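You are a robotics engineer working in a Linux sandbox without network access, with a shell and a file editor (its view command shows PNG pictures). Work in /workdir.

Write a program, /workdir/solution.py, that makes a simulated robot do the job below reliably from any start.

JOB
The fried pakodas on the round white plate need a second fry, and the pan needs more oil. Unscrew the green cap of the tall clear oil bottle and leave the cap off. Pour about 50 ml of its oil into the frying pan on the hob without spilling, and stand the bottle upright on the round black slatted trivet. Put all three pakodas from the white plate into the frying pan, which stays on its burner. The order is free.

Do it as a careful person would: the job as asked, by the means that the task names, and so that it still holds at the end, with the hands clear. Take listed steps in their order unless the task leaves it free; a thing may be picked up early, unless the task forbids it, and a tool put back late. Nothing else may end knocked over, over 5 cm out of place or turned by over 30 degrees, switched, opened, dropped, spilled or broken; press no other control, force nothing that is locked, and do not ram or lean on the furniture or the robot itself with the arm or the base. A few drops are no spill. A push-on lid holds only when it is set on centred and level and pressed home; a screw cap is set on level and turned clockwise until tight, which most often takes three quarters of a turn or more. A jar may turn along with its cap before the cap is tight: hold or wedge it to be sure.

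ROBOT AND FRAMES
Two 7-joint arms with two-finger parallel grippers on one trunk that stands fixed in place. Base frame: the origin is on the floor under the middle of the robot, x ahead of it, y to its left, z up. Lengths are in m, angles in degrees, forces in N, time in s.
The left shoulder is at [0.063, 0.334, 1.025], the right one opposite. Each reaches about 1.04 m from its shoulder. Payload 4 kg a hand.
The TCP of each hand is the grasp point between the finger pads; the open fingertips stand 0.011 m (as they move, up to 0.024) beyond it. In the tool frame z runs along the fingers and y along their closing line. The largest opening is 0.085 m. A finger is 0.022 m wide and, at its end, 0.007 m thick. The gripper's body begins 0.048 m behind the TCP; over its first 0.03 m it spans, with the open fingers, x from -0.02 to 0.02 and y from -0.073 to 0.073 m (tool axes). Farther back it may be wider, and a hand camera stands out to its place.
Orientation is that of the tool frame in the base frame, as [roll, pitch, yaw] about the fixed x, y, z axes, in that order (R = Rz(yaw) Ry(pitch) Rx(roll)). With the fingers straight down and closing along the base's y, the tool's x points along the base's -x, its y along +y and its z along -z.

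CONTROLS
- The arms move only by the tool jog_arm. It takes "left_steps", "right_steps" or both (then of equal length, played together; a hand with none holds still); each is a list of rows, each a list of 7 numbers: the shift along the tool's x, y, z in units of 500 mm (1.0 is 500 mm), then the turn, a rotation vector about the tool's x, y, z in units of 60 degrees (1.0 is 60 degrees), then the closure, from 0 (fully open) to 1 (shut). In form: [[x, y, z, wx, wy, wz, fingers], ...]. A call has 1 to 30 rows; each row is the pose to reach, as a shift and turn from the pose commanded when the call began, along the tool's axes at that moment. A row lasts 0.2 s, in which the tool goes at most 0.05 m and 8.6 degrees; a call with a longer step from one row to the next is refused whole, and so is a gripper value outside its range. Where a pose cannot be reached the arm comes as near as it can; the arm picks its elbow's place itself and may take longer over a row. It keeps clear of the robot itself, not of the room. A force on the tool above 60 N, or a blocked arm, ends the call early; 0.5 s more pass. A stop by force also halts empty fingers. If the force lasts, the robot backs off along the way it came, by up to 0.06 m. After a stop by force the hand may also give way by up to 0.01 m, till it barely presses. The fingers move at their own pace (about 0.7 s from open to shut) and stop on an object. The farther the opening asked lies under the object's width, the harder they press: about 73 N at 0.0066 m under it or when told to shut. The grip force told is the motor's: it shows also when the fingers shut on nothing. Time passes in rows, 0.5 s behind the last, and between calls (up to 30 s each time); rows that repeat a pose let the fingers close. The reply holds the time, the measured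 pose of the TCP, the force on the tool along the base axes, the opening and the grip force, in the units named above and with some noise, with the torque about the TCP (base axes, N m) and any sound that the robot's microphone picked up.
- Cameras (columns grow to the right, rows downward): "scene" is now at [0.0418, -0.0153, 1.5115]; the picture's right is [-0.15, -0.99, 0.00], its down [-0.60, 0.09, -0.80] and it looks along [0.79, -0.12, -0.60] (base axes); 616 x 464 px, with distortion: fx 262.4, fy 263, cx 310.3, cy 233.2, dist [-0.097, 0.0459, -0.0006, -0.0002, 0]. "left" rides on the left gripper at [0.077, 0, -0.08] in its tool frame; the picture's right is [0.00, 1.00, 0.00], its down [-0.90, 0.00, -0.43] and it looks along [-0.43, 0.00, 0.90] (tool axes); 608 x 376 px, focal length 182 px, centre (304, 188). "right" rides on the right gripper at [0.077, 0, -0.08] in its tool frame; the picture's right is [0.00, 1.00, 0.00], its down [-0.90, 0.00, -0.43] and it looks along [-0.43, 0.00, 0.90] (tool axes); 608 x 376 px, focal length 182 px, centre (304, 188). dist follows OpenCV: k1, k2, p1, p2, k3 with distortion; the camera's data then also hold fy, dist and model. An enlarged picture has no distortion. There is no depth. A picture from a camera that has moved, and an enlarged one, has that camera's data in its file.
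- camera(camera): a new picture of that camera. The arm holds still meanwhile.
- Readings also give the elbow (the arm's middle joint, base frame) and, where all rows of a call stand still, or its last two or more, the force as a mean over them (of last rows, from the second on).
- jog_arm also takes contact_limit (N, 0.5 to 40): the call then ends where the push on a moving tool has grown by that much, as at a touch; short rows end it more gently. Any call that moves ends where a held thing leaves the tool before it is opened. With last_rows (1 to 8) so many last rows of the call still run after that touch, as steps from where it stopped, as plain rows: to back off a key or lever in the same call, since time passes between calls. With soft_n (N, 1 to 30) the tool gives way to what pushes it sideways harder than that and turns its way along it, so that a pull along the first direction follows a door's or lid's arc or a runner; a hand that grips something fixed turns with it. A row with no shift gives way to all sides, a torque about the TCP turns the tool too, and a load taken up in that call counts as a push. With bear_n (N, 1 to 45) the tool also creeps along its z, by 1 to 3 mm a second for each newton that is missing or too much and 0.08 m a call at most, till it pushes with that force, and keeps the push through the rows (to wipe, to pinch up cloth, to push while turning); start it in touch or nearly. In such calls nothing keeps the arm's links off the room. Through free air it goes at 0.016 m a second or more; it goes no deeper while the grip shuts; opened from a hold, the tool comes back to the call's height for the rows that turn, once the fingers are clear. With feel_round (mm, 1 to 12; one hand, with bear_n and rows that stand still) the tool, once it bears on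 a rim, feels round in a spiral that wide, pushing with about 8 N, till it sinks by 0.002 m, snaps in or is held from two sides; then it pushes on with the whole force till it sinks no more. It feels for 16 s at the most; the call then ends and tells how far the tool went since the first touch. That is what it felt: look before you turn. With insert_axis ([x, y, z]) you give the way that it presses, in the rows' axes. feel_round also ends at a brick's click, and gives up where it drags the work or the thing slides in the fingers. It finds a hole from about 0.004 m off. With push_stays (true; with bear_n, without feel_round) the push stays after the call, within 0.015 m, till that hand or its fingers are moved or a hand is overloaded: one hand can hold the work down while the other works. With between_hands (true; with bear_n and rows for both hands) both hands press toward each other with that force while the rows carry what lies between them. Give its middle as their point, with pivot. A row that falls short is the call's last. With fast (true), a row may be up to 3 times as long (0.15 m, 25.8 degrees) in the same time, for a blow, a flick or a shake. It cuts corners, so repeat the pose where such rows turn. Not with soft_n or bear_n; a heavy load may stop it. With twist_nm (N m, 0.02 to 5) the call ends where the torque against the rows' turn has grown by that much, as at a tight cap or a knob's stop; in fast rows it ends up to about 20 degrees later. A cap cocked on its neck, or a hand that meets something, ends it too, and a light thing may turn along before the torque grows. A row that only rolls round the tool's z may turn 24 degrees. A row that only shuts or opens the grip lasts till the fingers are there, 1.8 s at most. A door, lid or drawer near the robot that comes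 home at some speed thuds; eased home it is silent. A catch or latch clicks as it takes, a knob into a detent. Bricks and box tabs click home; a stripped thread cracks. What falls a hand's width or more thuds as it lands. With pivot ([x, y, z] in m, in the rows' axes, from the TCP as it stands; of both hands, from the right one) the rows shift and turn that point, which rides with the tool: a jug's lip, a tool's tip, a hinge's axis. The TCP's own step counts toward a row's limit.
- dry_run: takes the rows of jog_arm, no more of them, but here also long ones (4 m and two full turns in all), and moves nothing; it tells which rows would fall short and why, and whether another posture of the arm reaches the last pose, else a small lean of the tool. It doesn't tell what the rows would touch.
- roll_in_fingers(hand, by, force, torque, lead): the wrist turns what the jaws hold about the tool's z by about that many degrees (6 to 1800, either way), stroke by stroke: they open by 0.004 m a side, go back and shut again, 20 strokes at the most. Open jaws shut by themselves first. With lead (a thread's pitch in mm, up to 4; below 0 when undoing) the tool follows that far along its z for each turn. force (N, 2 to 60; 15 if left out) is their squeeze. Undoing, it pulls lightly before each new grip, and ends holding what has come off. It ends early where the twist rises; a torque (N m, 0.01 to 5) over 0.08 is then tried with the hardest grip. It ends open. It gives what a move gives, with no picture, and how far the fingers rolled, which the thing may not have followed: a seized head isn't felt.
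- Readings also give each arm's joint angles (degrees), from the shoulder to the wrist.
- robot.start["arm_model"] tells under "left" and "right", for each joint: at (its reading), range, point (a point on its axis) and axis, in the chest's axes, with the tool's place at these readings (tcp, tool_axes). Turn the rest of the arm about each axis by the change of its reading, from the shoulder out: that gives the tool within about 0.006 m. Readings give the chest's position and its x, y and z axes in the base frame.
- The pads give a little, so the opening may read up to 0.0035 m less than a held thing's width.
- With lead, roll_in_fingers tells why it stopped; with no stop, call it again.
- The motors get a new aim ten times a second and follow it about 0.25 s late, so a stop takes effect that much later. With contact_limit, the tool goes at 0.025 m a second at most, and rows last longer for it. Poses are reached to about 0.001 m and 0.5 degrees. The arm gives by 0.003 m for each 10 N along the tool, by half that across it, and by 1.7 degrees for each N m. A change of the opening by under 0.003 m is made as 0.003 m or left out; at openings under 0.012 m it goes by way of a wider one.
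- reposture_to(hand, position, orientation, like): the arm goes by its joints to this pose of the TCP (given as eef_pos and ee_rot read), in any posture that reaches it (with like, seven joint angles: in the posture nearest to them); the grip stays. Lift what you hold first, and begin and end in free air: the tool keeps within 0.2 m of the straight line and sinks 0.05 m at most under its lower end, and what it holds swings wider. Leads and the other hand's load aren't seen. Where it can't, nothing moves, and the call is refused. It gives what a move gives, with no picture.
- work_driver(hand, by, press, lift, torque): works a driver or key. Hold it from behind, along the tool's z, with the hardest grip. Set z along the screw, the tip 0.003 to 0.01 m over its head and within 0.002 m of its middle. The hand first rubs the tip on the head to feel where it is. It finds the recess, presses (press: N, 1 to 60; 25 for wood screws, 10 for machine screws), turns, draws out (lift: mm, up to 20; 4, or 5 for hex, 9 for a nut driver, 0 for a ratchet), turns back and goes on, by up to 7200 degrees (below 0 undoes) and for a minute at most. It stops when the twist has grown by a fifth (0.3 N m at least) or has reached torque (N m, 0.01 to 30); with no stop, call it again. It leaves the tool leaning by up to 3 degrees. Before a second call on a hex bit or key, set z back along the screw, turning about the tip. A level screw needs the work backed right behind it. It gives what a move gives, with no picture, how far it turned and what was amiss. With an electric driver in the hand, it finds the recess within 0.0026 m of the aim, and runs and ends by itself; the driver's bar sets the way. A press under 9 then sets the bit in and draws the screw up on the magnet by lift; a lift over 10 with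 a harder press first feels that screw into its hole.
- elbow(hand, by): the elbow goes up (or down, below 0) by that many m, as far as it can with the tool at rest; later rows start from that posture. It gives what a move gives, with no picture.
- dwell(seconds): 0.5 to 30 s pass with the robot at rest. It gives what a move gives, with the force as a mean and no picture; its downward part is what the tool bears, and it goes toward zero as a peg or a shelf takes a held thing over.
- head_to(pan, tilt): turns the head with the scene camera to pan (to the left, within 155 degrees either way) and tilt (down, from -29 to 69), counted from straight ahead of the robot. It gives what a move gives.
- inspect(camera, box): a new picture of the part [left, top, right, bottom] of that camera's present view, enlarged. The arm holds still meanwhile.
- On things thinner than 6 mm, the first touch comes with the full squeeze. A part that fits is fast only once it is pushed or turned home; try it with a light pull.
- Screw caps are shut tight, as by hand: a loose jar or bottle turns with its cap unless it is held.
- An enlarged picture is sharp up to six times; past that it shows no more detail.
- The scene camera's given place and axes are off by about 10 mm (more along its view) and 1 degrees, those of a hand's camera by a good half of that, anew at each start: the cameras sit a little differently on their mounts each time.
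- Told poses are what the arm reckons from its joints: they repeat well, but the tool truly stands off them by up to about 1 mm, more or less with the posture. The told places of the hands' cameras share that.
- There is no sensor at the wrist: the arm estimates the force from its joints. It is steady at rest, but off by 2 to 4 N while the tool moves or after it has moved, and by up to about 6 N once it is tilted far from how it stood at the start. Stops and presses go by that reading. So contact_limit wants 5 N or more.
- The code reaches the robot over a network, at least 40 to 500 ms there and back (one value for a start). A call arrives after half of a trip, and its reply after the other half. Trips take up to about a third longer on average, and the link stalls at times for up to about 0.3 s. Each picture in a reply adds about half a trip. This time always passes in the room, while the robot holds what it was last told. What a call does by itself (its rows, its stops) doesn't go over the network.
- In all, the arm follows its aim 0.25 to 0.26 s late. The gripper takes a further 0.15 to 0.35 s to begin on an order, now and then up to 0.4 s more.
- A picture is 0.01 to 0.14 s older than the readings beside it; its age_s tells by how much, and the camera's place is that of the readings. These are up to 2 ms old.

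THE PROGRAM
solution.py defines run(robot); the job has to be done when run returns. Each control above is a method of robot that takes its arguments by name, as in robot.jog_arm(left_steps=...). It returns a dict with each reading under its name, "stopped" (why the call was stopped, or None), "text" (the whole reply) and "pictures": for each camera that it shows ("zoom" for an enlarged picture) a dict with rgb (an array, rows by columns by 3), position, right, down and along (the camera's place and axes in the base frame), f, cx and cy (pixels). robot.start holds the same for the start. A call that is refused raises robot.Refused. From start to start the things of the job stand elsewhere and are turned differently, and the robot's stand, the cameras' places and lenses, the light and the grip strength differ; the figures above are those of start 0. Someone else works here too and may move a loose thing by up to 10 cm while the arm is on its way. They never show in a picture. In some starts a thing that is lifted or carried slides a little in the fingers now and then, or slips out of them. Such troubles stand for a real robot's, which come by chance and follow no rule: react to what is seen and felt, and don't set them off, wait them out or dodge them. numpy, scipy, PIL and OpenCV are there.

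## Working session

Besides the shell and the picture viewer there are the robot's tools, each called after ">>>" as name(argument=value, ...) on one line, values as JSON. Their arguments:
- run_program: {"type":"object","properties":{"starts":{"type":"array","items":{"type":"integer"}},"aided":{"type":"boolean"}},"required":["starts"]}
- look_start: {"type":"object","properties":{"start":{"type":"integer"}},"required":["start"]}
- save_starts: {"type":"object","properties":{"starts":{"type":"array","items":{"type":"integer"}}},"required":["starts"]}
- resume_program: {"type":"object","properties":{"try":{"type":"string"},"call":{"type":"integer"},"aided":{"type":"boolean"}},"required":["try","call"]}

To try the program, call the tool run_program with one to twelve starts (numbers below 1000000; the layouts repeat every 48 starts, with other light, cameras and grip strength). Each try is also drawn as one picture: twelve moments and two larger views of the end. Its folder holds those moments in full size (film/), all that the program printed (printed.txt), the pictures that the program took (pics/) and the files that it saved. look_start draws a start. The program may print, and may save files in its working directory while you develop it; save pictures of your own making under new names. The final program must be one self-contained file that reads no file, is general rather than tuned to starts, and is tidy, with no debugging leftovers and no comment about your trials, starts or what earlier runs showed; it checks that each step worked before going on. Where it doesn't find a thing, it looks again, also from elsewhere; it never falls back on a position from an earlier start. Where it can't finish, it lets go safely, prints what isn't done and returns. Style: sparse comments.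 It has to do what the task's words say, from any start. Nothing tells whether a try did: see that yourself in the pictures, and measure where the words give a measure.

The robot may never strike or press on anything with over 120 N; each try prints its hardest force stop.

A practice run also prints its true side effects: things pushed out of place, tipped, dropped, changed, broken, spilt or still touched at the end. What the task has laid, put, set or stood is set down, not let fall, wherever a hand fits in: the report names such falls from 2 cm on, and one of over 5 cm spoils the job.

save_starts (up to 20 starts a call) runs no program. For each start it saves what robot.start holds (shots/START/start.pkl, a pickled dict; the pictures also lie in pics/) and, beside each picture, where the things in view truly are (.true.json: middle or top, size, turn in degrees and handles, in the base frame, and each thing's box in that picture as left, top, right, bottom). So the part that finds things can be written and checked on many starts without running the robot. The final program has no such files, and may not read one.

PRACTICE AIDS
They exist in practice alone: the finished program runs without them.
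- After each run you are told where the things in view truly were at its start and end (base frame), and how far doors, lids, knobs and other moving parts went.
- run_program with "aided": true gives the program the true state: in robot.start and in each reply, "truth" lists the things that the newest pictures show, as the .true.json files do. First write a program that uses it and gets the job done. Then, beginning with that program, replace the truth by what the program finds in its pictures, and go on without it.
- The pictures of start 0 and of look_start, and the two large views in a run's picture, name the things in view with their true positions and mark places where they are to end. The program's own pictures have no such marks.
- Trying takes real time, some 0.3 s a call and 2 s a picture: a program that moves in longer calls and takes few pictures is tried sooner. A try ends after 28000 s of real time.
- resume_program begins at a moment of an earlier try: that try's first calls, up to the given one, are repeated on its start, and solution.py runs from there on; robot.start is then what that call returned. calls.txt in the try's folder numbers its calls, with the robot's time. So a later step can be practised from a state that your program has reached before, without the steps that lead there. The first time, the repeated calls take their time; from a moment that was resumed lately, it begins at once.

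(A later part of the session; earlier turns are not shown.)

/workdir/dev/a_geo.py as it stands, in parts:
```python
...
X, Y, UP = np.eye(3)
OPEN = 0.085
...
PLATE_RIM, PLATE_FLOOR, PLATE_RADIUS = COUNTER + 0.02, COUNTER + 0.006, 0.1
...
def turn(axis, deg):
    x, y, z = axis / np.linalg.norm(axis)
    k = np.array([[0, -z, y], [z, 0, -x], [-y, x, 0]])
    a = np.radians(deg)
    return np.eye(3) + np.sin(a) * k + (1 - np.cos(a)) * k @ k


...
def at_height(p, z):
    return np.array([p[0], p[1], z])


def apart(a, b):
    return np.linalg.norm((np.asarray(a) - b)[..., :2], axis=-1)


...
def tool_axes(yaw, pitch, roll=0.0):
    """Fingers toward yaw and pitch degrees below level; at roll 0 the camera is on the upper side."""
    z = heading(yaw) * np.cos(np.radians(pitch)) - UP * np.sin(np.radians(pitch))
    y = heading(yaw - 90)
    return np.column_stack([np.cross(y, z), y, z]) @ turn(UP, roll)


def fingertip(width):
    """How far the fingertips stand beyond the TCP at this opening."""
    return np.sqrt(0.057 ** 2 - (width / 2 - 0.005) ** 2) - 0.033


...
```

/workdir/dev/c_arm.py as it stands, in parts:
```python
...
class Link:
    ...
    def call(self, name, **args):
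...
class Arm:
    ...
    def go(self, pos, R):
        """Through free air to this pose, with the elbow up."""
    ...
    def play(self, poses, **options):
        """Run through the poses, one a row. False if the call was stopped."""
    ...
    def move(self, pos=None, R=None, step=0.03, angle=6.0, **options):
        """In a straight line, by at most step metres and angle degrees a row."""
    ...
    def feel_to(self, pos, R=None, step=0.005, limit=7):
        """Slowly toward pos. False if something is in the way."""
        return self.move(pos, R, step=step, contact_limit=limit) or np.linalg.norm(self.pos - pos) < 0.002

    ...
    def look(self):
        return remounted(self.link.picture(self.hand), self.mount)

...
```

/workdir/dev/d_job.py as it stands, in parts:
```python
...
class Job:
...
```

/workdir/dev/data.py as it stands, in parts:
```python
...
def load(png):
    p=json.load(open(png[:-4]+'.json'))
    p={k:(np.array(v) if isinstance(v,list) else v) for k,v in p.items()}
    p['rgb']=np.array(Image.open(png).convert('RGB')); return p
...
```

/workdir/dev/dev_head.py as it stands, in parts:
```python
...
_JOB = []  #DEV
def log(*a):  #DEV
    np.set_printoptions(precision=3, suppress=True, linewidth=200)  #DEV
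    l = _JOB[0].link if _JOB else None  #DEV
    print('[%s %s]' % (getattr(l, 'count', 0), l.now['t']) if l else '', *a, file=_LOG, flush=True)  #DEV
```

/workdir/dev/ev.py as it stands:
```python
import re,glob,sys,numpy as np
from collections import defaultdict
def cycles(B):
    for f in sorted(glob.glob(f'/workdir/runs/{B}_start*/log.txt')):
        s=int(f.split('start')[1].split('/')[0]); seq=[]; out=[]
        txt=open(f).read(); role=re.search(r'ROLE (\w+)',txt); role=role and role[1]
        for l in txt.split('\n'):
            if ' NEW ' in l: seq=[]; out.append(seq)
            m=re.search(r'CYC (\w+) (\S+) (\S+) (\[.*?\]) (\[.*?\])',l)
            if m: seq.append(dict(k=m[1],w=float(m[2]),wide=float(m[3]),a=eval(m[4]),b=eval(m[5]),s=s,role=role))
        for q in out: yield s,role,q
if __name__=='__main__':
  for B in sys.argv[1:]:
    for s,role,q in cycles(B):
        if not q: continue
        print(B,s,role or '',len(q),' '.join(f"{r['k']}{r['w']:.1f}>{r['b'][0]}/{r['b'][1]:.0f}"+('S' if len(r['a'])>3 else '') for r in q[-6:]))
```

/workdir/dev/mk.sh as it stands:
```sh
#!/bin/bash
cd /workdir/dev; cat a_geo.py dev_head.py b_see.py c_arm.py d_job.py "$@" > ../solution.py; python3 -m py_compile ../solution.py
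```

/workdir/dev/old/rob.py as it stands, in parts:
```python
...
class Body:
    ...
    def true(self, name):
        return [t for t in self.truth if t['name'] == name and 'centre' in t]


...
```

```bash
cd /workdir/dev; python3 - <<'E'
from ev import *
for s,role,q in cycles('023'):
    if not q or q[0]['k'] not in ('K1','K8','K2'): continue
    print(s,q[0]['k'],len(q),' '.join(f"{r['w']}|{r['a'][0]}s:{r['a'][1]}/{r['a'][2]:.0f}"+(f">{r['b'][0]}/{r['b'][1]:.0f}" if abs(r['a'][1]-r['b'][0])>0.1 or abs(r['a'][2]-r['b'][1])>2 else '') for r in q[:9]))
E
for s in 15 5; do grep -h "WEDGE\|NEW" ../runs/026_start$s/log.txt | cut -d' ' -f3- | sed -E 's/f-?[0-9.]+ //g' | cut -c1-190 | head -14; done
```

```text
1 K1 3 25.1|1.9s:28.1/10 25.3|2.2s:26.5/0 25.6|1.7s:25.5/0
1 K1 4 25.4|1.7s:27.3/6 25.4|1.7s:27.3/5 24.8|2.3s:26.5/0 24.8|1.9s:24.7/1
1 K1 22 25.4|1.8s:27.3/6 25.5|1.7s:27.3/6 25.6|1.8s:27.3/6 25.4|1.7s:27.3/6 25.4|1.8s:27.3/6 25.4|1.7s:26.8/5 25.2|1.7s:26.8/5 24.9|1.7s:27.3/5 25.5|1.9s:26.8/6
10 K2 20 25.1|1.8s:27.8/10 25.1|2.0s:28.1/13 25.0|2.0s:27.8/14 25.2|1.9s:27.8/15 25.3|2.1s:27.8/10 24.8|1.9s:28.1/12 25.2|2.0s:27.8/17 25.0|2.1s:27.8/16 25.5|2.0s:28.1/11>27.8/10
10 K2 1 25.6|2.2s:25.5/0
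10 K2 1 25.1|2.3s:24.4/0>24.8/0
18 K1 11 25.0|1.7s:27.9/10>27.6/10 25.5|1.8s:27.9/8 25.3|2.2s:27.6/5>27.9/5 25.1|1.7s:27.6/9>27.2/8 25.5|1.8s:27.2/8 25.0|1.8s:27.2/7 25.1|1.7s:27.2/13>26.8/13 25.3|1.9s:27.6/9 25.2|2.0s:27.6/8>27.2/8
18 K1 2 25.1|2.2s:27.2/0 25.1|1.7s:25.3/0
18 K1 9 25.4|1.9s:27.2/6 24.8|1.7s:27.2/6 25.6|1.8s:26.8/6 25.0|1.8s:26.8/6 25.5|1.7s:26.8/7 24.8|1.7s:26.8/6 25.4|1.8s:26.8/7 25.6|2.4s:27.6/0 24.9|1.8s:24.3/0
24 K8 14 25.3|1.8s:27.6/10 25.2|1.8s:28.0/12 25.1|1.8s:28.0/14 24.9|1.7s:28.0/13 25.4|2.0s:27.6/9>28.0/9 25.3|1.8s:28.0/12>27.6/13 25.4|1.8s:28.0/9 25.4|2.1s:27.6/15 25.1|1.6s:27.6/9>28.0/10
24 K8 15 25.1|2.0s:27.3/7 25.2|1.8s:27.3/6 25.6|1.8s:27.3/7 25.4|1.9s:27.3/7 25.3|1.8s:27.3/7 25.5|1.8s:27.3/7 24.9|1.8s:27.3/7 25.1|1.8s:27.3/7 24.9|1.8s:27.3/7
24 K8 11 25.5|1.7s:27.3/6 25.1|1.8s:27.3/7 25.3|1.8s:27.3/7 25.2|1.7s:27.3/6 24.9|2.0s:26.9/14 25.1|1.8s:27.3/7 25.5|1.9s:27.3/7 24.9|2.0s:26.9/10 25.3|2.5s:25.9/28>28.0/1
33 K2 16 25.4|2.1s:27.5/10 25.2|1.7s:27.5/16 25.5|2.1s:28.1/11 25.1|2.0s:27.5/14 25.5|1.9s:27.5/11 25.1|2.1s:27.5/13 25.4|1.9s:27.5/10>28.1/9 25.3|2.1s:27.5/14 25.6|1.9s:27.5/10
33 K2 6 25.5|2.1s:26.7/12 25.1|1.9s:26.7/13 25.4|1.9s:27.3/6 25.4|1.9s:27.3/6 24.8|2.1s:26.7/14>25.9/8 25.0|2.2s:24.8/0
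33 K2 5 25.1|1.9s:26.7/7 25.2|1.9s:26.7/8 25.3|1.8s:26.7/7 25.4|2.1s:26.7/8 24.8|2.4s:25.1/0
43 K1 4 25.2|1.8s:27.6/10>27.9/9 25.2|2.4s:27.3/1 25.4|1.7s:26.4/1 25.4|1.8s:25.5/1
43 K1 20 25.1|1.9s:26.7/8 25.4|1.9s:27.3/7 25.4|1.7s:27.3/7 25.5|1.9s:27.3/6 25.1|1.7s:27.3/6 25.2|2.1s:27.3/5 25.6|1.9s:27.3/6 25.4|1.8s:27.3/6 24.8|2.0s:26.7/9
43 K1 12 25.2|1.9s:27.3/7 25.4|2.3s:27.3/6 24.9|1.9s:27.3/6 24.9|1.9s:27.3/7 24.9|2.1s:26.7/11 24.8|1.9s:26.7/9 25.5|1.8s:27.3/7 24.8|1.9s:27.3/7 25.2|1.8s:27.3/6
6 K8 12 25.0|2.1s:28.1/10 25.2|2.1s:27.6/12>28.1/12 24.9|2.1s:28.1/12 25.0|2.1s:28.1/12 25.5|2.1s:28.1/9 25.1|2.1s:27.6/10>28.1/11 25.4|1.9s:28.1/9 25.3|2.1s:27.3/0 25.3|2.5s:28.3/0
6 K8 20 25.0|2.1s:27.3/8 24.9|1.9s:27.3/6 25.5|2.0s:27.3/7 25.6|2.1s:27.3/6 25.2|2.1s:27.3/6 25.6|2.1s:27.3/6 24.9|2.0s:27.3/6 25.6|2.1s:27.3/6 25.2|2.3s:27.3/6
NEW 0 0.0234
NEW 1 0.023200000000000002
NEW 2 0.0234
NEW 0 0.0222
NEW 1 0.0244
NEW 2 0.0222
```

```bash
cd /workdir/runs; ls 025_start15; for s in 15 21 5; do echo == $s; grep -h "WEDGE\|NEW" 025_start$s/log.txt | cut -d' ' -f3- | cut -c1-230 | head -9; done; grep -n "PAKODA\|def fingertip" -A0 ../dev/a_geo.py; grep -n "def fingertip" -A4 ../dev/a_geo.py;  python3 - <<'E'
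import json
for t in json.load(open('/workdir/shots/15/pics/000_left.true.json')):
    if 'pakoda' in str(t.get('name')): print(t)
E
```

```text
calls.txt
film
film.png
log.txt
pics
printed.txt
solution.py
== 15
NEW 0 open 0.0263
WEDGE True 18.8 | z30.8 f-0.9 w26.8 s0.0 | z3.3 f-1.1 w27.6 s3.1 | z9.1 f-1.8 w26.4 s0.0 | z4.8 f-0.8 w26.4 s0.0
WEDGE True 19.2 | z30.4 f-0.6 w26.4 s0.1 | z3.7 f-1.0 w26.4 s0.2 | z9.6 f-1.8 w26.4 s0.2 | z5.3 f0.1 w26.4 s0.4
NEW 1 open 0.0268
WEDGE True 19.2 | z31.3 f-1.2 w26.4 s0.1 | z4.2 f1.6 w28.4 s6.9 | z9.6 f-1.0 w28.0 s6.6 | z4.7 f-0.6 w28.0 s6.5
WEDGE True 19.2 | z31.3 f-0.7 w26.4 s0.0 | z4.2 f2.0 w28.4 s7.2 | z9.8 f-2.0 w28.4 s7.0 | z5.3 f-0.7 w28.4 s7.5
WEDGE True 19.6 | z30.9 f-0.4 w26.4 s0.0 | z3.7 f1.4 w28.4 s6.8 | z9.0 f-1.4 w28.4 s6.8 | z5.1 f-0.6 w28.4 s6.5
WEDGE True 19.6 | z30.9 f-2.1 w26.4 s0.0 | z3.6 f-0.2 w28.4 s6.4 | z9.3 f-2.3 w28.4 s6.6 | z4.6 f-1.8 w28.4 s6.2
WEDGE True 19.6 | z30.2 f-1.8 w26.4 s0.0 | z3.5 f0.6 w28.4 s6.5 | z9.5 f-2.2 w28.4 s6.4 | z4.3 f-1.2 w28.4 s6.4
== 21
NEW 0 open 0.0263
WEDGE True 19.0 | z31.1 f1.5 w26.5 s0.0 | z2.1 f2.7 w27.2 s4.0 | z7.6 f0.9 w27.5 s4.3 | z4.2 f1.5 w27.5 s4.5
WEDGE True 18.7 | z30.8 f2.6 w26.9 s0.1 | z3.0 f2.0 w27.2 s4.4 | z9.1 f-0.6 w27.2 s4.1 | z4.6 f-0.3 w27.2 s4.1
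WEDGE True 18.4 | z31.1 f1.2 w26.5 s0.0 | z2.1 f2.5 w26.9 s4.2 | z8.4 f0.6 w27.2 s4.2 | z4.1 f1.7 w27.2 s4.6
WEDGE True 19.0 | z30.8 f1.6 w26.5 s0.1 | z1.9 f1.0 w26.9 s2.5 | z8.9 f-0.4 w26.9 s2.7 | z4.1 f1.0 w26.9 s2.5
WEDGE True 19.7 | z31.2 f1.0 w26.5 s0.1 | z2.9 f1.6 w25.8 s0.2 | z9.1 f0.1 w25.8 s0.6 | z4.3 f0.6 w25.8 s0.2
WEDGE True 19.0 | z31.0 f0.5 w25.8 s0.1 | z2.7 f1.9 w25.8 s0.1 | z9.3 f0.6 w25.8 s0.6 | z5.2 f1.1 w25.8 s0.1
WEDGE True 19.0 | z30.6 f1.3 w25.8 s0.0 | z3.2 f2.3 w25.8 s0.1 | z8.6 f0.1 w25.8 s0.5 | z4.8 f1.4 w25.8 s0.0
WEDGE True 19.0 | z30.8 f2.3 w25.8 s0.1 | z3.1 f1.2 w25.8 s0.1 | z9.3 f0.0 w25.8 s0.3 | z4.5 f1.6 w25.8 s0.2
== 5
NEW 0 open 0.0263
WEDGE True 19.2 | z31.2 f3.3 w26.4 s0.1 | z2.6 f3.4 w27.1 s3.2 | z8.0 f-1.0 w27.1 s4.4 | z4.3 f0.9 w27.1 s4.1
WEDGE True 18.7 | z31.0 f0.3 w26.0 s0.1 | z2.6 f3.2 w27.1 s4.8 | z7.3 f-0.9 w27.1 s4.9 | z4.1 f-0.1 w27.1 s4.6
WEDGE True 18.7 | z30.8 f1.8 w26.8 s0.1 | z2.1 f1.3 w26.8 s1.9 | z8.3 f-0.4 w26.8 s2.2 | z4.2 f-0.3 w26.8 s2.0
WEDGE True 19.6 | z29.9 f1.6 w26.4 s0.1 | z3.1 f0.7 w26.4 s0.3 | z9.2 f0.0 w26.4 s0.1 | z5.1 f-1.4 w26.4 s0.4
WEDGE True 19.2 | z30.4 f1.5 w26.4 s0.0 | z3.1 f1.5 w26.4 s0.4 | z9.4 f-1.5 w26.4 s0.0 | z4.6 f0.4 w26.4 s0.1
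NEW 1 open 0.0268
WEDGE True 19.2 | z32.2 f1.2 w27.1 s0.1 | z4.5 f2.5 w28.3 s7.1 | z9.8 f-0.8 w28.3 s6.8 | z5.5 f1.6 w28.3 s6.3
WEDGE True 19.6 | z30.8 f1.2 w26.4 s0.0 | z3.6 f2.1 w28.3 s6.0 | z9.3 f-0.5 w28.3 s6.2 | z5.1 f0.7 w28.3 s7.0
25:PAKODA_HALF = 0.0125
--
84:def fingertip(width):
84:def fingertip(width):
85-    """How far the fingertips stand beyond the TCP at this opening."""
86-    return np.sqrt(0.057 ** 2 - (width / 2 - 0.005) ** 2) - 0.033
87-
88-Traceback (most recent call last):
  File "<stdin>", line 3, in <module>
AttributeError: 'str' object has no attribute 'get'
```

```bash
cd /workdir/runs; python3 - <<'E'
import re,glob
for f in sorted(glob.glob('025_start*/log.txt')):
    print('==',f.split('/')[0],end='')
    for l in open(f):
        if 'NEW' in l: print('\n  ',l.split('NEW')[1].strip(),end=': ')
        if 'WEDGE' in l:
            st=re.findall(r'w([\d.]+) s([\d.]+)',l)
            if len(st)>4: st=st[:1]+st[-3:]
            a=[f"{w}/{float(s):.0f}" for w,s in st]
            out=[a[0].split('/')[0],a[1]]+[x for x,p,q in zip(a[2:],st[2:],st[1:]) if abs(float(p[0])-float(q[0]))>0.45 or abs(float(p[1])-float(q[1]))>1.6]
            print('>'.join(out),end='  ')
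    print()
E
python3 - <<'E'
import json
d=json.load(open('/workdir/shots/15/pics/000_left.true.json'))
L=d if isinstance(d,list) else next(v for v in d.values() if isinstance(v,list))
for t in L:
    if 'pakoda' in str(t): print(t)
E
```

```text
== 025_start15
   0 open 0.0263: 26.8>27.6/3>26.4/0  26.4>26.4/0  
   1 open 0.0268: 26.4>28.4/7  26.4>28.4/7  26.4>28.4/7  26.4>28.4/6  26.4>28.4/6  26.4>28.4/6  26.4>28.4/6  26.4>28.4/7  26.4>28.4/6  26.4>28.4/6  26.4>28.4/7  26.4>28.4/7  
   2 close 0.0263: 26.4>26.0/3  26.4>25.6/6  26.8>26.4/0  26.4>26.4/0  
== 025_start18
   0 open 0.0263: 26.4>27.2/4  26.0>27.2/5  26.8>27.2/5  26.4>27.6/3  26.0>27.2/5  26.4>26.4/0  26.8>26.8/0  
   1 open 0.0268: 26.8>28.3/6  26.4>28.3/6  26.4>28.3/6  26.4>28.3/6  26.4>28.3/7  26.4>28.3/6  26.4>28.3/7  26.4>28.3/7  26.4>28.3/7  26.4>28.3/6  26.4>28.3/7  
   2 close 0.0263: 26.4>27.6/4  26.0>27.2/5>27.6/7>26.8/3  26.4>27.6/4  26.0>27.2/5  26.8>27.2/4  
== 025_start21
   0 open 0.0263: 26.5>27.2/4  26.9>27.2/4  26.5>26.9/4  26.5>26.9/2  26.5>25.8/0  25.8>25.8/0  25.8>25.8/0  25.8>25.8/0  25.8>25.8/0  
   1 open 0.0268: 27.2>27.5/7  26.9>27.2/0  27.2>27.2/0  
   2 close 0.0263: 26.5>27.2/4  26.9>26.9/6  26.5>27.2/4  26.9>26.5/2  25.8>26.5/1  26.5>26.5/1  26.5>26.5/1  
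== 025_start24
   0 open 0.0263: 25.9>27.3/5  26.9>27.6/4  25.9>27.3/5  26.9>26.2/0  25.9>26.2/0  
   1 open 0.0268: 27.3>26.2/0  26.2>26.2/0  
   2 close 0.0263: 26.2>27.6/3  25.9>27.3/5  26.9>26.9/6  26.2>27.3/4  25.9>27.3/5  26.2>26.9/1  26.2>26.9/1  26.2>26.2/2  25.9>26.2/2  26.2>26.2/1>26.9/1  26.2>26.9/1>26.2/1  26.2>26.9/1  26.2>25.9/5  26.2>26.2/2>26.9/1  
== 025_start33
   0 open 0.0263: 26.7>26.7/4  26.5>27.3/3  26.7>26.7/4  26.5>26.7/4  26.5>27.3/2  26.7>27.3/2  26.7>26.7/2  26.7>26.5/0  26.5>26.5/0  26.5>26.5/0  
   1 open 0.0268: 27.3>28.4/6  26.7>28.4/6  26.5>28.4/7  26.5>28.1/7  27.3>35.9/0>27.3/0  27.3>27.3/0  
   2 close 0.0263: 26.5>27.3/4  26.7>26.5/1  26.5>26.5/1  26.5>26.5/0  
== 025_start36
   0 open 0.0263: 26.0>27.2/5  26.8>26.0/33>26.4/0  26.4>26.4/0  
   1 open 0.0268: 26.4>28.3/7  26.4>28.3/6  26.8>28.3/7  26.8>28.3/6  26.8>28.3/6  26.8>28.3/6  26.8>28.3/6  26.8>28.3/6  26.4>28.3/6  26.8>28.3/6  26.8>28.3/6  26.8>28.3/6  
   2 close 0.0263: 26.8>26.4/1  26.4>26.4/0  26.4>26.4/0  26.4>26.4/0  
== 025_start5
   0 open 0.0263: 26.4>27.1/3  26.0>27.1/5  26.8>26.8/2  26.4>26.4/0  26.4>26.4/0  
   1 open 0.0268: 27.1>28.3/7  26.4>28.3/6  26.4>28.3/7  26.4>28.3/6  26.4>28.3/6  26.4>28.3/6  26.4>28.3/6  26.4>28.3/6  26.4>28.3/6  26.4>28.3/7  26.4>28.3/6  26.4>28.3/7  26.4>28.3/7  
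   2 close 0.0263: 26.4>31.2/4>26.4/0  26.4>26.4/0  
== 025_start6
   0 open 0.0263: 26.5>27.3/4  26.0>27.3/5  26.8>27.6/4  26.0>27.3/5  26.8>27.6/3  26.0>27.3/5  26.8>27.6/3  26.0>27.3/5  26.8>27.6/3  
   1 open 0.0268: 27.3>28.3/4  26.8>28.3/6  26.8>28.3/6  26.8>28.3/6  26.8>28.3/6  
   2 close 0.0263: 26.5>27.3/5  26.8>27.6/3  26.0>27.3/4  26.8>27.6/3>33.5/2>26.8/0  
{'name': 'pakoda', 'centre': [0.435, 0.27, 0.889], 'size': [0.037, 0.032, 0.025], 'yaw': -90.0, 'tilt': 0, 'foot_top_z': [0.876, 0.901], 'box': [383, 158, 398, 171]}
{'name': 'pakoda', 'centre': [0.435, 0.19, 0.888], 'size': [0.038, 0.033, 0.023], 'yaw': -90.0, 'tilt': 0, 'foot_top_z': [0.876, 0.9], 'box': [352, 158, 368, 172]}
{'name': 'pakoda', 'centre': [0.5, 0.23, 0.889], 'size': [0.036, 0.031, 0.025], 'yaw': -90.0, 'tilt': 0, 'foot_top_z': [0.876, 0.901], 'box': [364, 181, 379, 193]}
```

```bash
cd /workdir/dev; python3 - <<'E'
from ev import *
for s,role,q in cycles('022'):
    if role=='cap':
        for k in 'AB':
            print(k,' '.join(f"{r['w']}:{r['a'][0]}/{r['a'][2]:.0f}" for r in sorted(q,key=lambda r:r['w']) if r['k']==k))
        i=[j for j,r in enumerate(q) if r['a'][2]>50][0]
        print(q[i-1:i+2])
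# durations vs d in 028
import numpy as np
for st in (15,63,103,21,3,69,5,111):
    out=[]
    for s,role,q in cycles('028'):
        if s==st: out+=[f"{r['a'][0]}" for r in q]+['|']
    print(st,' '.join(out))
E
```

```text
A 32.6:1.2/18 32.6:1.3/17 32.7:1.3/18 32.7:1.3/19 32.8:1.2/18 32.8:1.3/17 32.9:1.2/18 32.9:1.3/17 32.9:1.4/17 33.0:1.1/18 33.1:1.3/18 33.3:1.1/12 33.3:1.1/12 33.4:1.1/12 33.5:1.5/11 33.5:1.2/13 33.6:1.1/10 33.6:1.3/12 33.6:1.1/9 33.6:1.1/12 33.7:1.2/13 33.8:1.3/10 33.9:1.1/8 33.9:1.3/8 33.9:2.3/12 34.3:1.2/7 34.4:1.3/8 34.4:1.3/7 34.4:1.3/7 34.5:1.2/8 34.5:1.3/8 34.5:1.3/6 34.7:1.3/7 34.7:1.2/5 34.7:2.2/58 34.9:1.0/3 35.0:1.2/3 35.1:1.2/3 35.1:1.3/2 35.1:1.2/2 35.2:1.3/2 35.2:1.3/1 35.2:1.3/3
B 32.5:1.8/18 32.6:1.9/17 32.7:1.9/18 32.7:1.7/18 32.8:1.9/17 32.8:1.8/17 32.8:2.0/18 32.8:1.9/17 32.9:2.0/17 32.9:1.9/18 32.9:1.8/18 33.0:1.9/17 33.0:1.9/16 33.1:1.7/17 33.1:1.8/12 33.1:1.8/12 33.3:1.9/10 33.4:1.8/11 33.4:1.9/10 33.4:1.9/10 33.4:1.8/12 33.4:1.8/11 33.4:1.7/12 33.5:1.9/12 33.6:1.8/13 33.6:2.3/11 33.7:1.9/13 33.8:1.9/10 33.9:1.8/10 34.0:2.4/12 34.0:2.1/12 34.0:1.7/8 34.2:1.8/6 34.3:2.6/8 34.3:2.1/7 34.6:1.9/7 34.7:1.8/7 34.7:1.9/8 34.7:1.7/7 34.7:2.1/7 34.8:1.9/7 34.8:1.9/5 34.9:1.7/3 34.9:1.7/3 35.1:1.9/2 35.1:1.9/3 35.1:1.7/2 35.1:1.9/2 35.2:1.9/2
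[{'k': 'B', 'w': 32.5, 'wide': 43.0, 'a': [1.8, 36.0, 18.3], 'b': [36.0, 17.9], 's': 43, 'role': 'cap'}, {'k': 'A', 'w': 34.7, 'wide': 43.0, 'a': [2.2, 36.0, 58.5], 'b': [36.0, 58.6], 's': 43, 'role': 'cap'}, {'k': 'B', 'w': 32.7, 'wide': 43.0, 'a': [1.7, 36.0, 17.9], 'b': [36.0, 18.1], 's': 43, 'role': 'cap'}]
15 2.0 2.2 2.2 2.2 2.3 2.4 1.6 2.4 2.1 2.1 | 2.1 1.5 2.2 2.4 2.1 | 1.6 2.3 2.2 2.2 2.3 1.9 2.1 2.2 |
63 2.1 1.5 | 2.2 2.1 1.9 2.2 2.0 2.2 2.1 2.3 | 1.9 2.1 2.0 2.0 2.0 2.1 |
103 2.3 1.9 1.9 1.4 2.0 2.0 1.9 | 1.8 1.9 2.0 2.0 1.4 2.2 1.9 2.3 | 2.1 1.8 2.0 2.0 1.2 2.1 1.4 2.0 |
21 2.0 1.8 2.3 2.0 | 2.1 1.4 1.5 1.9 2.0 2.1 2.1 1.4 2.1 2.0 2.0 2.0 2.1 | 1.3 1.3 2.0 1.4 1.9 2.0 1.2 |
3 2.0 1.4 1.7 1.5 2.1 2.1 1.3 1.3 1.6 2.1 1.6 1.7 1.3 | 1.5 1.3 1.5 1.6 1.5 1.5 1.5 1.5 2.2 1.5 2.0 1.5 1.5 | 2.0 1.3 1.3 1.6 2.0 1.3 2.1 1.3 1.5 1.5 1.5 1.6 1.5 |
69 1.9 2.3 1.8 1.9 1.8 1.3 1.9 2.3 1.9 1.9 1.8 1.9 1.9 | 1.9 1.4 2.0 2.1 1.4 1.9 1.9 1.4 1.8 2.0 1.9 1.4 | 1.2 |
5 1.7 1.8 2.0 1.3 1.1 1.9 2.0 2.0 2.2 1.8 1.8 1.9 1.8 | 1.9 1.8 1.9 2.0 1.8 1.8 1.4 1.9 1.4 1.4 1.3 1.4 1.8 | 1.9 2.1 1.8 2.0 2.0 1.2 1.9 1.9 1.8 2.2 1.8 1.9 1.9 |
111 1.4 1.4 1.3 1.8 1.7 1.5 1.3 1.3 1.9 1.4 1.9 1.9 2.0 | 1.6 1.3 1.9 2.0 1.9 1.3 1.3 1.4 1.9 1.9 1.4 | 1.3 1.4 1.3 1.2 1.2 1.7 1.1 1.3 1.2 1.9 1.3 |
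```

```bash
cd /workdir/dev; cat > e21.py <<'E'


def run(robot):
    import traceback
    job = Job(robot); _JOB.append(job)
    rng = np.random.default_rng(list(__import__('os').urandom(4)))
    arm = job.left
    floor = PLATE_FLOOR
    def near(lump):
        return min(job.link.truth['pakoda'], key=lambda t: apart(t['centre'], lump))
    def gap(w):
        arm.asked = w
        job.link.call('jog_arm', left_steps=[[0.0] * 6 + [float(1 - v / OPEN)] for v in (w + 0.006, w)])
    st = lambda: [round(arm.width * 1000, 1), arm.squeeze]
    lumps = [np.array(t['centre']) for t in job.link.truth['pakoda']]
    lumps = [lumps[i] for i in rng.permutation(3)]
    try:
        for k, (lump, until) in enumerate(zip(lumps, (105, 200, 295))):
            R = tool_axes(-90, 90)
            if k == 0:
                arm.go(lump + 0.1 * UP, R)
            arm.asked = 0.036
            arm.move(at_height(arm.pos, lump[2] + 0.05))
            arm.move(lump + 0.05 * UP, R)
            log('NEW', k, near(lump)['size'])
            w = 0.0298 if near(lump)['size'][1] > 0.0325 else 0.0285
            while job.link.now['t'] < until:
                arm.look(); t = near(lump); lump = np.array(t['centre'])
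                R = tool_axes(t['yaw'] + rng.uniform(-6, 12), 90)
                lump = lump + rng.uniform(-0.0007, 0.0007) * R[:, 1]
                seq = []
                for _ in range(6):
                    tip = fingertip(w)
                    arm.move(at_height(lump, floor + 0.026 + tip), R, step=0.012, angle=8)
                    gap(w); free = st()
                    arm.feel_to(at_height(lump, floor + 0.003 + tip), R, step=0.004, limit=10); down = st(); home = arm.pos
                    arm.move(at_height(lump, floor + 0.026 + tip), R, step=0.008); up = st()
                    arm.look(); dz = round((near(lump)['centre'][2] - lump[2]) * 1000)
                    seq.append((round(w * 1000, 1), free[0], down, up, dz))
                    if dz > 6 or w < 0.025: break
                    w -= 0.0007
                carried = None
                if dz > 6:
                    p = arm.pos
                    arm.play([(p + [0.03 * np.sin(a), 0, 0.03 * (1 - np.cos(a))], R @ turn(Y, 12 * np.sin(a))) for a in np.linspace(0, 2 * np.pi, 11)[1:]])
                    arm.look(); carried = st() + [round((near(lump)['centre'][2] - lump[2]) * 1000), near(lump)['tilt']]
                    arm.move(home + 0.001 * UP, R, step=0.008)
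                    arm.asked = 0.036
                    job.link.call('jog_arm', left_steps=[[0.0] * 6 + [float(1 - 0.036 / OPEN)]])
                log('SEARCH', seq, '|', carried)
                if w < 0.025: break
                w += rng.uniform(0.0007, 0.0016)
        arm.move(arm.pos + 0.05 * UP)
    except Exception:
        log(traceback.format_exc())
E
./mk.sh e21.py; grep -n "^X\|^UP\|^Y\|X, Y" a_geo.py
```

```text
12:X, Y, UP = np.eye(3)
```

>>> run_program(starts=[15,21,63,103,33,36,3,69,1,5], aided=true)

```text
start 15: the program ran to its end; ended at 317 s after 215 calls; force stops 0; side effects: none; picture: runs/032_start15/film.png
truly, at the start (base frame, m): sunflower oil bottle middle [0.435, -0.448, 1.006], turned -157.0 degrees; frying pan middle [0.754, -0.126, 0.948], turned -114.0 degrees; trivet top [0.438, -0.259, 0.888], turned -110.0 degrees; pakoda middle [0.435, 0.27, 0.889], turned -90.0 degrees; pakoda middle [0.435, 0.19, 0.888], turned -90.0 degrees; pakoda middle [0.5, 0.23, 0.889], turned -90.0 degrees; lid middle [0.435, -0.448, 1.137], turned -156.0 degrees; trivet middle [0.438, -0.259, 0.879], turned -110.0 degrees; side plate middle [0.46, 0.23, 0.88], turned -90.0 degrees
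truly, at the end (base frame, m): sunflower oil bottle middle [0.435, -0.448, 1.006], turned -157.0 degrees; frying pan middle [0.754, -0.126, 0.948], turned -114.0 degrees; trivet top [0.438, -0.259, 0.888], turned -110.0 degrees; pakoda middle [0.442, 0.25, 0.889], turned -62.0 degrees; pakoda middle [0.441, 0.2, 0.888], turned -100.0 degrees; pakoda middle [0.468, 0.225, 0.889], turned -85.0 degrees; side plate middle [0.46, 0.23, 0.88], turned -90.0 degrees; lid middle [0.435, -0.448, 1.137], turned -156.0 degrees; batter bowl middle [0.73, 0.405, 0.911], turned -90.0 degrees; trivet middle [0.438, -0.259, 0.879], turned -110.0 degrees; large burner crown middle [0.776, -0.037, 0.895], turned -90.0 degrees
truly, parts that move: top drawer slides from 0 (shut) to 475 (open) mm: 0 at the start, 0 to 0 on the way, 0 at the end; left hob cupboard door turns from 0 (shut) to 108 (open) degrees: 0 at the start, 0 to 0 on the way, 0 at the end

start 21: the program ran to its end; ended at 302 s after 238 calls; force stops 0; side effects: none; picture: runs/032_start21/film.png
truly, at the start (base frame, m): sunflower oil bottle middle [0.346, -0.367, 1.006], turned 167.0 degrees; frying pan middle [0.754, -0.176, 0.948], turned -114.0 degrees; trivet top [0.452, -0.158, 0.888], turned -174.0 degrees; pakoda middle [0.435, 0.22, 0.889], turned -90.0 degrees; pakoda middle [0.435, 0.14, 0.888], turned -90.0 degrees; pakoda middle [0.5, 0.18, 0.889], turned -90.0 degrees; lid middle [0.346, -0.367, 1.137], turned 167.0 degrees; trivet middle [0.452, -0.158, 0.879], turned -174.0 degrees; side plate middle [0.46, 0.18, 0.88], turned -90.0 degrees
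truly, at the end (base frame, m): sunflower oil bottle middle [0.346, -0.367, 1.006], turned 167.0 degrees; frying pan middle [0.754, -0.176, 0.948], turned -114.0 degrees; trivet top [0.452, -0.158, 0.888], turned -174.0 degrees; pakoda middle [0.498, 0.194, 0.889], turned -96.0 degrees; pakoda middle [0.44, 0.148, 0.888], turned -78.0 degrees; pakoda middle [0.515, 0.164, 0.889], turned -130.0 degrees; side plate middle [0.464, 0.179, 0.88], turned -91.0 degrees; lid middle [0.346, -0.367, 1.137], turned 167.0 degrees; trivet middle [0.452, -0.158, 0.879], turned -174.0 degrees; batter bowl middle [0.73, 0.355, 0.911], turned -90.0 degrees; large burner crown middle [0.776, -0.087, 0.895], turned -90.0 degrees
truly, parts that move: top drawer slides from 0 (shut) to 475 (open) mm: 0 at the start, 0 to 0 on the way, 0 at the end; left hob cupboard door turns from 0 (shut) to 108 (open) degrees: 0 at the start, 0 to 0 on the way, 0 at the end

start 63: the program ran to its end; ended at 299 s after 233 calls; force stops 0; side effects: pakoda broken; picture: runs/032_start63/film.png
truly, at the start (base frame, m): sunflower oil bottle middle [0.435, -0.448, 1.006], turned -157.0 degrees; frying pan middle [0.754, -0.126, 0.948], turned -114.0 degrees; trivet top [0.438, -0.259, 0.888], turned -110.0 degrees; pakoda middle [0.435, 0.27, 0.889], turned -90.0 degrees; pakoda middle [0.435, 0.19, 0.888], turned -90.0 degrees; pakoda middle [0.5, 0.23, 0.889], turned -90.0 degrees; lid middle [0.435, -0.448, 1.137], turned -156.0 degrees; trivet middle [0.438, -0.259, 0.879], turned -110.0 degrees; side plate middle [0.46, 0.23, 0.88], turned -90.0 degrees
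truly, at the end (base frame, m): sunflower oil bottle middle [0.435, -0.448, 1.006], turned -157.0 degrees; frying pan middle [0.754, -0.126, 0.948], turned -114.0 degrees; trivet top [0.438, -0.259, 0.888], turned -110.0 degrees; pakoda middle [0.45, 0.25, 0.889], turned -71.0 degrees; pakoda middle [0.441, 0.194, 0.888], turned -79.0 degrees; pakoda middle [0.5, 0.233, 0.889], turned -110.0 degrees; side plate middle [0.46, 0.23, 0.88], turned -90.0 degrees; lid middle [0.435, -0.448, 1.137], turned -156.0 degrees; batter bowl middle [0.73, 0.405, 0.911], turned -90.0 degrees; trivet middle [0.438, -0.259, 0.879], turned -110.0 degrees; tablespoon middle [0.71, 0.55, 0.88], turned -8.0 degrees; large burner crown middle [0.776, -0.037, 0.895], turned -90.0 degrees; top drawer middle [0.552, 0.63, 0.752], slid to 0.0 (shut 0.0, open 0.475)
truly, parts that move: left hob cupboard door turns from 0 (shut) to 108 (open) degrees: 0 at the start, 0 to 0 on the way, 0 at the end; top drawer slides from 0 (shut) to 475 (open) mm: 0 at the start, 0 to 0 on the way, 0 at the end

start 103: the program ran to its end; ended at 317 s after 260 calls; force stops 0; side effects: pakoda broken; pakoda was let fall 5 cm into its place; picture: runs/032_start103/film.png
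truly, at the start (base frame, m): sunflower oil bottle middle [0.509, -0.381, 1.006], turned 179.0 degrees; frying pan middle [0.754, -0.126, 0.948], turned -114.0 degrees; trivet top [0.483, -0.07, 0.888], turned 155.0 degrees; pakoda middle [0.435, 0.27, 0.889], turned -90.0 degrees; pakoda middle [0.435, 0.19, 0.888], turned -90.0 degrees; pakoda middle [0.5, 0.23, 0.889], turned -90.0 degrees; lid middle [0.509, -0.381, 1.137], turned 179.0 degrees; side plate middle [0.46, 0.23, 0.88], turned -90.0 degrees; trivet middle [0.483, -0.07, 0.879], turned 155.0 degrees
truly, at the end (base frame, m): sunflower oil bottle middle [0.509, -0.381, 1.006], turned 179.0 degrees; frying pan middle [0.754, -0.126, 0.948], turned -114.0 degrees; trivet top [0.483, -0.07, 0.888], turned 155.0 degrees; pakoda middle [0.415, 0.232, 0.888], turned -82.0 degrees; pakoda middle [0.451, 0.229, 0.888], turned -70.0 degrees; pakoda middle [0.5, 0.231, 0.889], turned -99.0 degrees; side plate middle [0.46, 0.23, 0.88], turned -90.0 degrees; lid middle [0.509, -0.381, 1.137], turned 179.0 degrees; batter bowl middle [0.73, 0.405, 0.911], turned -90.0 degrees; trivet middle [0.483, -0.07, 0.879], turned 155.0 degrees; large burner crown middle [0.776, -0.037, 0.895], turned -90.0 degrees; tablespoon middle [0.71, 0.55, 0.88], turned -8.0 degrees
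truly, parts that move: left hob cupboard door turns from 0 (shut) to 108 (open) degrees: 0 at the start, 0 to 0 on the way, 0 at the end; top drawer slides from 0 (shut) to 475 (open) mm: 0 at the start, 0 to 0 on the way, 0 at the end

start 33: the program ran to its end; ended at 320 s after 244 calls; force stops 0; side effects: none; picture: runs/032_start33/film.png
truly, at the start (base frame, m): sunflower oil bottle middle [0.355, -0.407, 1.006], turned 57.0 degrees; frying pan middle [0.754, -0.076, 0.948], turned -114.0 degrees; trivet top [0.476, -0.221, 0.888], turned 21.0 degrees; pakoda middle [0.435, 0.32, 0.889], turned -90.0 degrees; pakoda middle [0.435, 0.24, 0.888], turned -90.0 degrees; pakoda middle [0.5, 0.28, 0.889], turned -90.0 degrees; lid middle [0.355, -0.407, 1.137], turned 57.0 degrees; trivet middle [0.476, -0.221, 0.879], turned 21.0 degrees; side plate middle [0.46, 0.28, 0.88], turned -90.0 degrees
truly, at the end (base frame, m): sunflower oil bottle middle [0.355, -0.407, 1.006], turned 57.0 degrees; frying pan middle [0.754, -0.076, 0.948], turned -114.0 degrees; trivet top [0.476, -0.221, 0.888], turned 21.0 degrees; pakoda middle [0.452, 0.305, 0.889], turned -65.0 degrees; pakoda middle [0.519, 0.277, 0.888], turned -73.0 degrees; pakoda middle [0.512, 0.31, 0.889], turned -57.0 degrees; side plate middle [0.462, 0.279, 0.88], turned -89.0 degrees; lid middle [0.355, -0.407, 1.137], turned 57.0 degrees; batter bowl middle [0.73, 0.455, 0.911], turned -90.0 degrees; trivet middle [0.476, -0.221, 0.879], turned 21.0 degrees; tablespoon middle [0.71, 0.6, 0.88], turned -8.0 degrees; top drawer middle [0.552, 0.68, 0.752], slid to 0.0 (shut 0.0, open 0.475); large burner crown middle [0.776, 0.013, 0.895], turned -90.0 degrees
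truly, parts that move: left hob cupboard door turns from 0 (shut) to 108 (open) degrees: 0 at the start, 0 to 0 on the way, 0 at the end; top drawer slides from 0 (shut) to 475 (open) mm: 0 at the start, 0 to 0 on the way, 0 at the end

start 36: the program ran to its end; ended at 306 s after 215 calls; force stops 0; side effects: pakoda broken; picture: runs/032_start36/film.png
truly, at the start (base frame, m): sunflower oil bottle middle [0.564, -0.453, 1.006], turned -72.0 degrees; frying pan middle [0.854, -0.176, 0.948], turned -114.0 degrees; trivet top [0.581, -0.123, 0.888], turned -113.0 degrees; pakoda middle [0.535, 0.22, 0.889], turned -90.0 degrees; pakoda middle [0.535, 0.14, 0.888], turned -90.0 degrees; pakoda middle [0.6, 0.18, 0.889], turned -90.0 degrees; lid middle [0.564, -0.453, 1.137], turned -72.0 degrees; side plate middle [0.56, 0.18, 0.88], turned -90.0 degrees
truly, at the end (base frame, m): sunflower oil bottle middle [0.564, -0.453, 1.006], turned -72.0 degrees; frying pan middle [0.854, -0.176, 0.948], turned -114.0 degrees; trivet top [0.581, -0.123, 0.888], turned -113.0 degrees; pakoda middle [0.549, 0.207, 0.889], turned -80.0 degrees; pakoda middle [0.539, 0.133, 0.887], turned -88.0 degrees; pakoda middle [0.604, 0.182, 0.889], turned -81.0 degrees; side plate middle [0.56, 0.18, 0.88], turned -90.0 degrees; batter bowl middle [0.83, 0.355, 0.911], turned -90.0 degrees; trivet middle [0.581, -0.123, 0.879], turned -113.0 degrees; lid middle [0.564, -0.453, 1.137], turned -72.0 degrees; large burner crown middle [0.876, -0.087, 0.895], turned -90.0 degrees; tablespoon middle [0.81, 0.5, 0.88], turned -8.0 degrees; top drawer middle [0.652, 0.58, 0.752], slid to 0.0 (shut 0.0, open 0.475)
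truly, parts that move: left hob cupboard door turns from 0 (shut) to 108 (open) degrees: 0 at the start, 0 to 0 on the way, 0 at the end; top drawer slides from 0 (shut) to 475 (open) mm: 0 at the start, 0 to 0 on the way, 0 at the end

start 3: the program ran to its end; ended at 322 s after 243 calls; force stops 0; side effects: none; picture: runs/032_start3/film.png
truly, at the start (base frame, m): sunflower oil bottle middle [0.415, -0.327, 1.006], turned -111.0 degrees; frying pan middle [0.804, -0.126, 0.948], turned -114.0 degrees; trivet top [0.547, -0.062, 0.888], turned -119.0 degrees; pakoda middle [0.485, 0.27, 0.889], turned -90.0 degrees; pakoda middle [0.485, 0.19, 0.888], turned -90.0 degrees; pakoda middle [0.55, 0.23, 0.889], turned -90.0 degrees; lid middle [0.415, -0.327, 1.137], turned -111.0 degrees; side plate middle [0.51, 0.23, 0.88], turned -90.0 degrees; trivet middle [0.547, -0.062, 0.879], turned -119.0 degrees
truly, at the end (base frame, m): sunflower oil bottle middle [0.415, -0.327, 1.006], turned -111.0 degrees; frying pan middle [0.804, -0.126, 0.948], turned -114.0 degrees; trivet top [0.547, -0.062, 0.888], turned -119.0 degrees; pakoda middle [0.496, 0.251, 0.889], turned -90.0 degrees; pakoda middle [0.495, 0.195, 0.888], turned -82.0 degrees; pakoda middle [0.549, 0.233, 0.889], turned -94.0 degrees; side plate middle [0.51, 0.23, 0.88], turned -90.0 degrees; lid middle [0.415, -0.327, 1.137], turned -111.0 degrees; batter bowl middle [0.78, 0.405, 0.911], turned -90.0 degrees; trivet middle [0.547, -0.062, 0.879], turned -119.0 degrees; tablespoon middle [0.76, 0.55, 0.88], turned -8.0 degrees; top drawer middle [0.602, 0.63, 0.752], slid to 0.0 (shut 0.0, open 0.475); large burner crown middle [0.826, -0.037, 0.895], turned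 -90.0 degrees
truly, parts that move: left hob cupboard door turns from 0 (shut) to 108 (open) degrees: 0 at the start, 0 to 0 on the way, 0 at the end; top drawer slides from 0 (shut) to 475 (open) mm: 0 at the start, 0 to 0 on the way, 0 at the end

start 69: the program ran to its end; ended at 310 s after 264 calls; force stops 0; side effects: pakoda broken; picture: runs/032_start69/film.png
truly, at the start (base frame, m): sunflower oil bottle middle [0.346, -0.367, 1.006], turned 167.0 degrees; frying pan middle [0.754, -0.176, 0.948], turned -114.0 degrees; trivet top [0.452, -0.158, 0.888], turned -174.0 degrees; pakoda middle [0.435, 0.22, 0.889], turned -90.0 degrees; pakoda middle [0.435, 0.14, 0.888], turned -90.0 degrees; pakoda middle [0.5, 0.18, 0.889], turned -90.0 degrees; lid middle [0.346, -0.367, 1.137], turned 167.0 degrees; side plate middle [0.46, 0.18, 0.88], turned -90.0 degrees; trivet middle [0.452, -0.158, 0.879], turned -174.0 degrees
truly, at the end (base frame, m): sunflower oil bottle middle [0.346, -0.367, 1.006], turned 167.0 degrees; frying pan middle [0.754, -0.176, 0.948], turned -114.0 degrees; trivet top [0.452, -0.158, 0.888], turned -174.0 degrees; pakoda middle [0.479, 0.136, 0.889], turned -83.0 degrees; pakoda middle [0.435, 0.161, 0.888], turned -71.0 degrees; pakoda middle [0.503, 0.179, 0.889], turned -97.0 degrees; side plate middle [0.46, 0.18, 0.88], turned -90.0 degrees; lid middle [0.346, -0.367, 1.137], turned 167.0 degrees; trivet middle [0.452, -0.158, 0.879], turned -174.0 degrees; batter bowl middle [0.73, 0.355, 0.911], turned -90.0 degrees; large burner crown middle [0.776, -0.087, 0.895], turned -90.0 degrees
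truly, parts that move: top drawer slides from 0 (shut) to 475 (open) mm: 0 at the start, 0 to 0 on the way, 0 at the end; left hob cupboard door turns from 0 (shut) to 108 (open) degrees: 0 at the start, 0 to 0 on the way, 0 at the end

start 1: the program ran to its end; ended at 313 s after 269 calls; force stops 0; side effects: pakoda broken; picture: runs/032_start1/film.png
truly, at the start (base frame, m): sunflower oil bottle middle [0.449, -0.299, 1.006], turned 147.0 degrees; frying pan middle [0.804, -0.126, 0.948], turned -114.0 degrees; trivet top [0.471, -0.018, 0.888], turned -108.0 degrees; pakoda middle [0.485, 0.27, 0.889], turned -90.0 degrees; pakoda middle [0.485, 0.19, 0.888], turned -90.0 degrees; pakoda middle [0.55, 0.23, 0.889], turned -90.0 degrees; lid middle [0.449, -0.299, 1.137], turned 147.0 degrees; side plate middle [0.51, 0.23, 0.88], turned -90.0 degrees; trivet middle [0.471, -0.018, 0.879], turned -108.0 degrees
truly, at the end (base frame, m): sunflower oil bottle middle [0.449, -0.299, 1.006], turned 147.0 degrees; frying pan middle [0.804, -0.126, 0.948], turned -114.0 degrees; trivet top [0.471, -0.018, 0.888], turned -108.0 degrees; pakoda middle [0.505, 0.27, 0.889], turned -55.0 degrees; pakoda middle [0.516, 0.193, 0.888], turned -64.0 degrees; pakoda middle [0.55, 0.233, 0.889], turned -105.0 degrees; side plate middle [0.51, 0.23, 0.88], turned -90.0 degrees; lid middle [0.449, -0.299, 1.137], turned 147.0 degrees; trivet middle [0.471, -0.018, 0.879], turned -108.0 degrees; batter bowl middle [0.78, 0.405, 0.911], turned -90.0 degrees; large burner crown middle [0.826, -0.037, 0.895], turned -90.0 degrees; tablespoon middle [0.76, 0.55, 0.88], turned -8.0 degrees; top drawer middle [0.602, 0.63, 0.752], slid to 0.0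 (shut 0.0, open 0.475)
truly, parts that move: left hob cupboard door turns from 0 (shut) to 108 (open) degrees: 0 at the start, 0 to 0 on the way, 0 at the end; top drawer slides from 0 (shut) to 475 (open) mm: 0 at the start, 0 to 0 on the way, 0 at the end

start 5: the program ran to its end; ended at 304 s after 263 calls; force stops 0; side effects: pakoda was dropped, not set down; pakoda was let fall 8 cm into its place; picture: runs/032_start5/film.png
truly, at the start (base frame, m): sunflower oil bottle middle [0.549, -0.44, 1.006], turned 31.0 degrees; frying pan middle [0.804, -0.176, 0.948], turned -114.0 degrees; trivet top [0.514, -0.198, 0.888], turned 71.0 degrees; pakoda middle [0.485, 0.22, 0.889], turned -90.0 degrees; pakoda middle [0.485, 0.14, 0.888], turned -90.0 degrees; pakoda middle [0.55, 0.18, 0.889], turned -90.0 degrees; lid middle [0.549, -0.44, 1.137], turned 31.0 degrees; side plate middle [0.51, 0.18, 0.88], turned -90.0 degrees
truly, at the end (base frame, m): sunflower oil bottle middle [0.549, -0.44, 1.006], turned 31.0 degrees; frying pan middle [0.804, -0.176, 0.948], turned -114.0 degrees; trivet top [0.514, -0.198, 0.888], turned 71.0 degrees; pakoda middle [0.497, 0.193, 0.889], turned -70.0 degrees; pakoda middle [0.454, 0.167, 0.888], turned -94.0 degrees; pakoda middle [0.55, 0.183, 0.889], turned -108.0 degrees; side plate middle [0.51, 0.18, 0.88], turned -90.0 degrees; batter bowl middle [0.78, 0.355, 0.911], turned -90.0 degrees; lid middle [0.549, -0.44, 1.137], turned 31.0 degrees; trivet middle [0.514, -0.198, 0.879], turned 71.0 degrees; large burner crown middle [0.826, -0.087, 0.895], turned -90.0 degrees; tablespoon middle [0.76, 0.5, 0.88], turned -8.0 degrees
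truly, parts that move: left hob cupboard door turns from 0 (shut) to 108 (open) degrees: 0 at the start, 0 to 0 on the way, 0 at the end; top drawer slides from 0 (shut) to 475 (open) mm: 0 at the start, 0 to 0 on the way, 0 at the end
```

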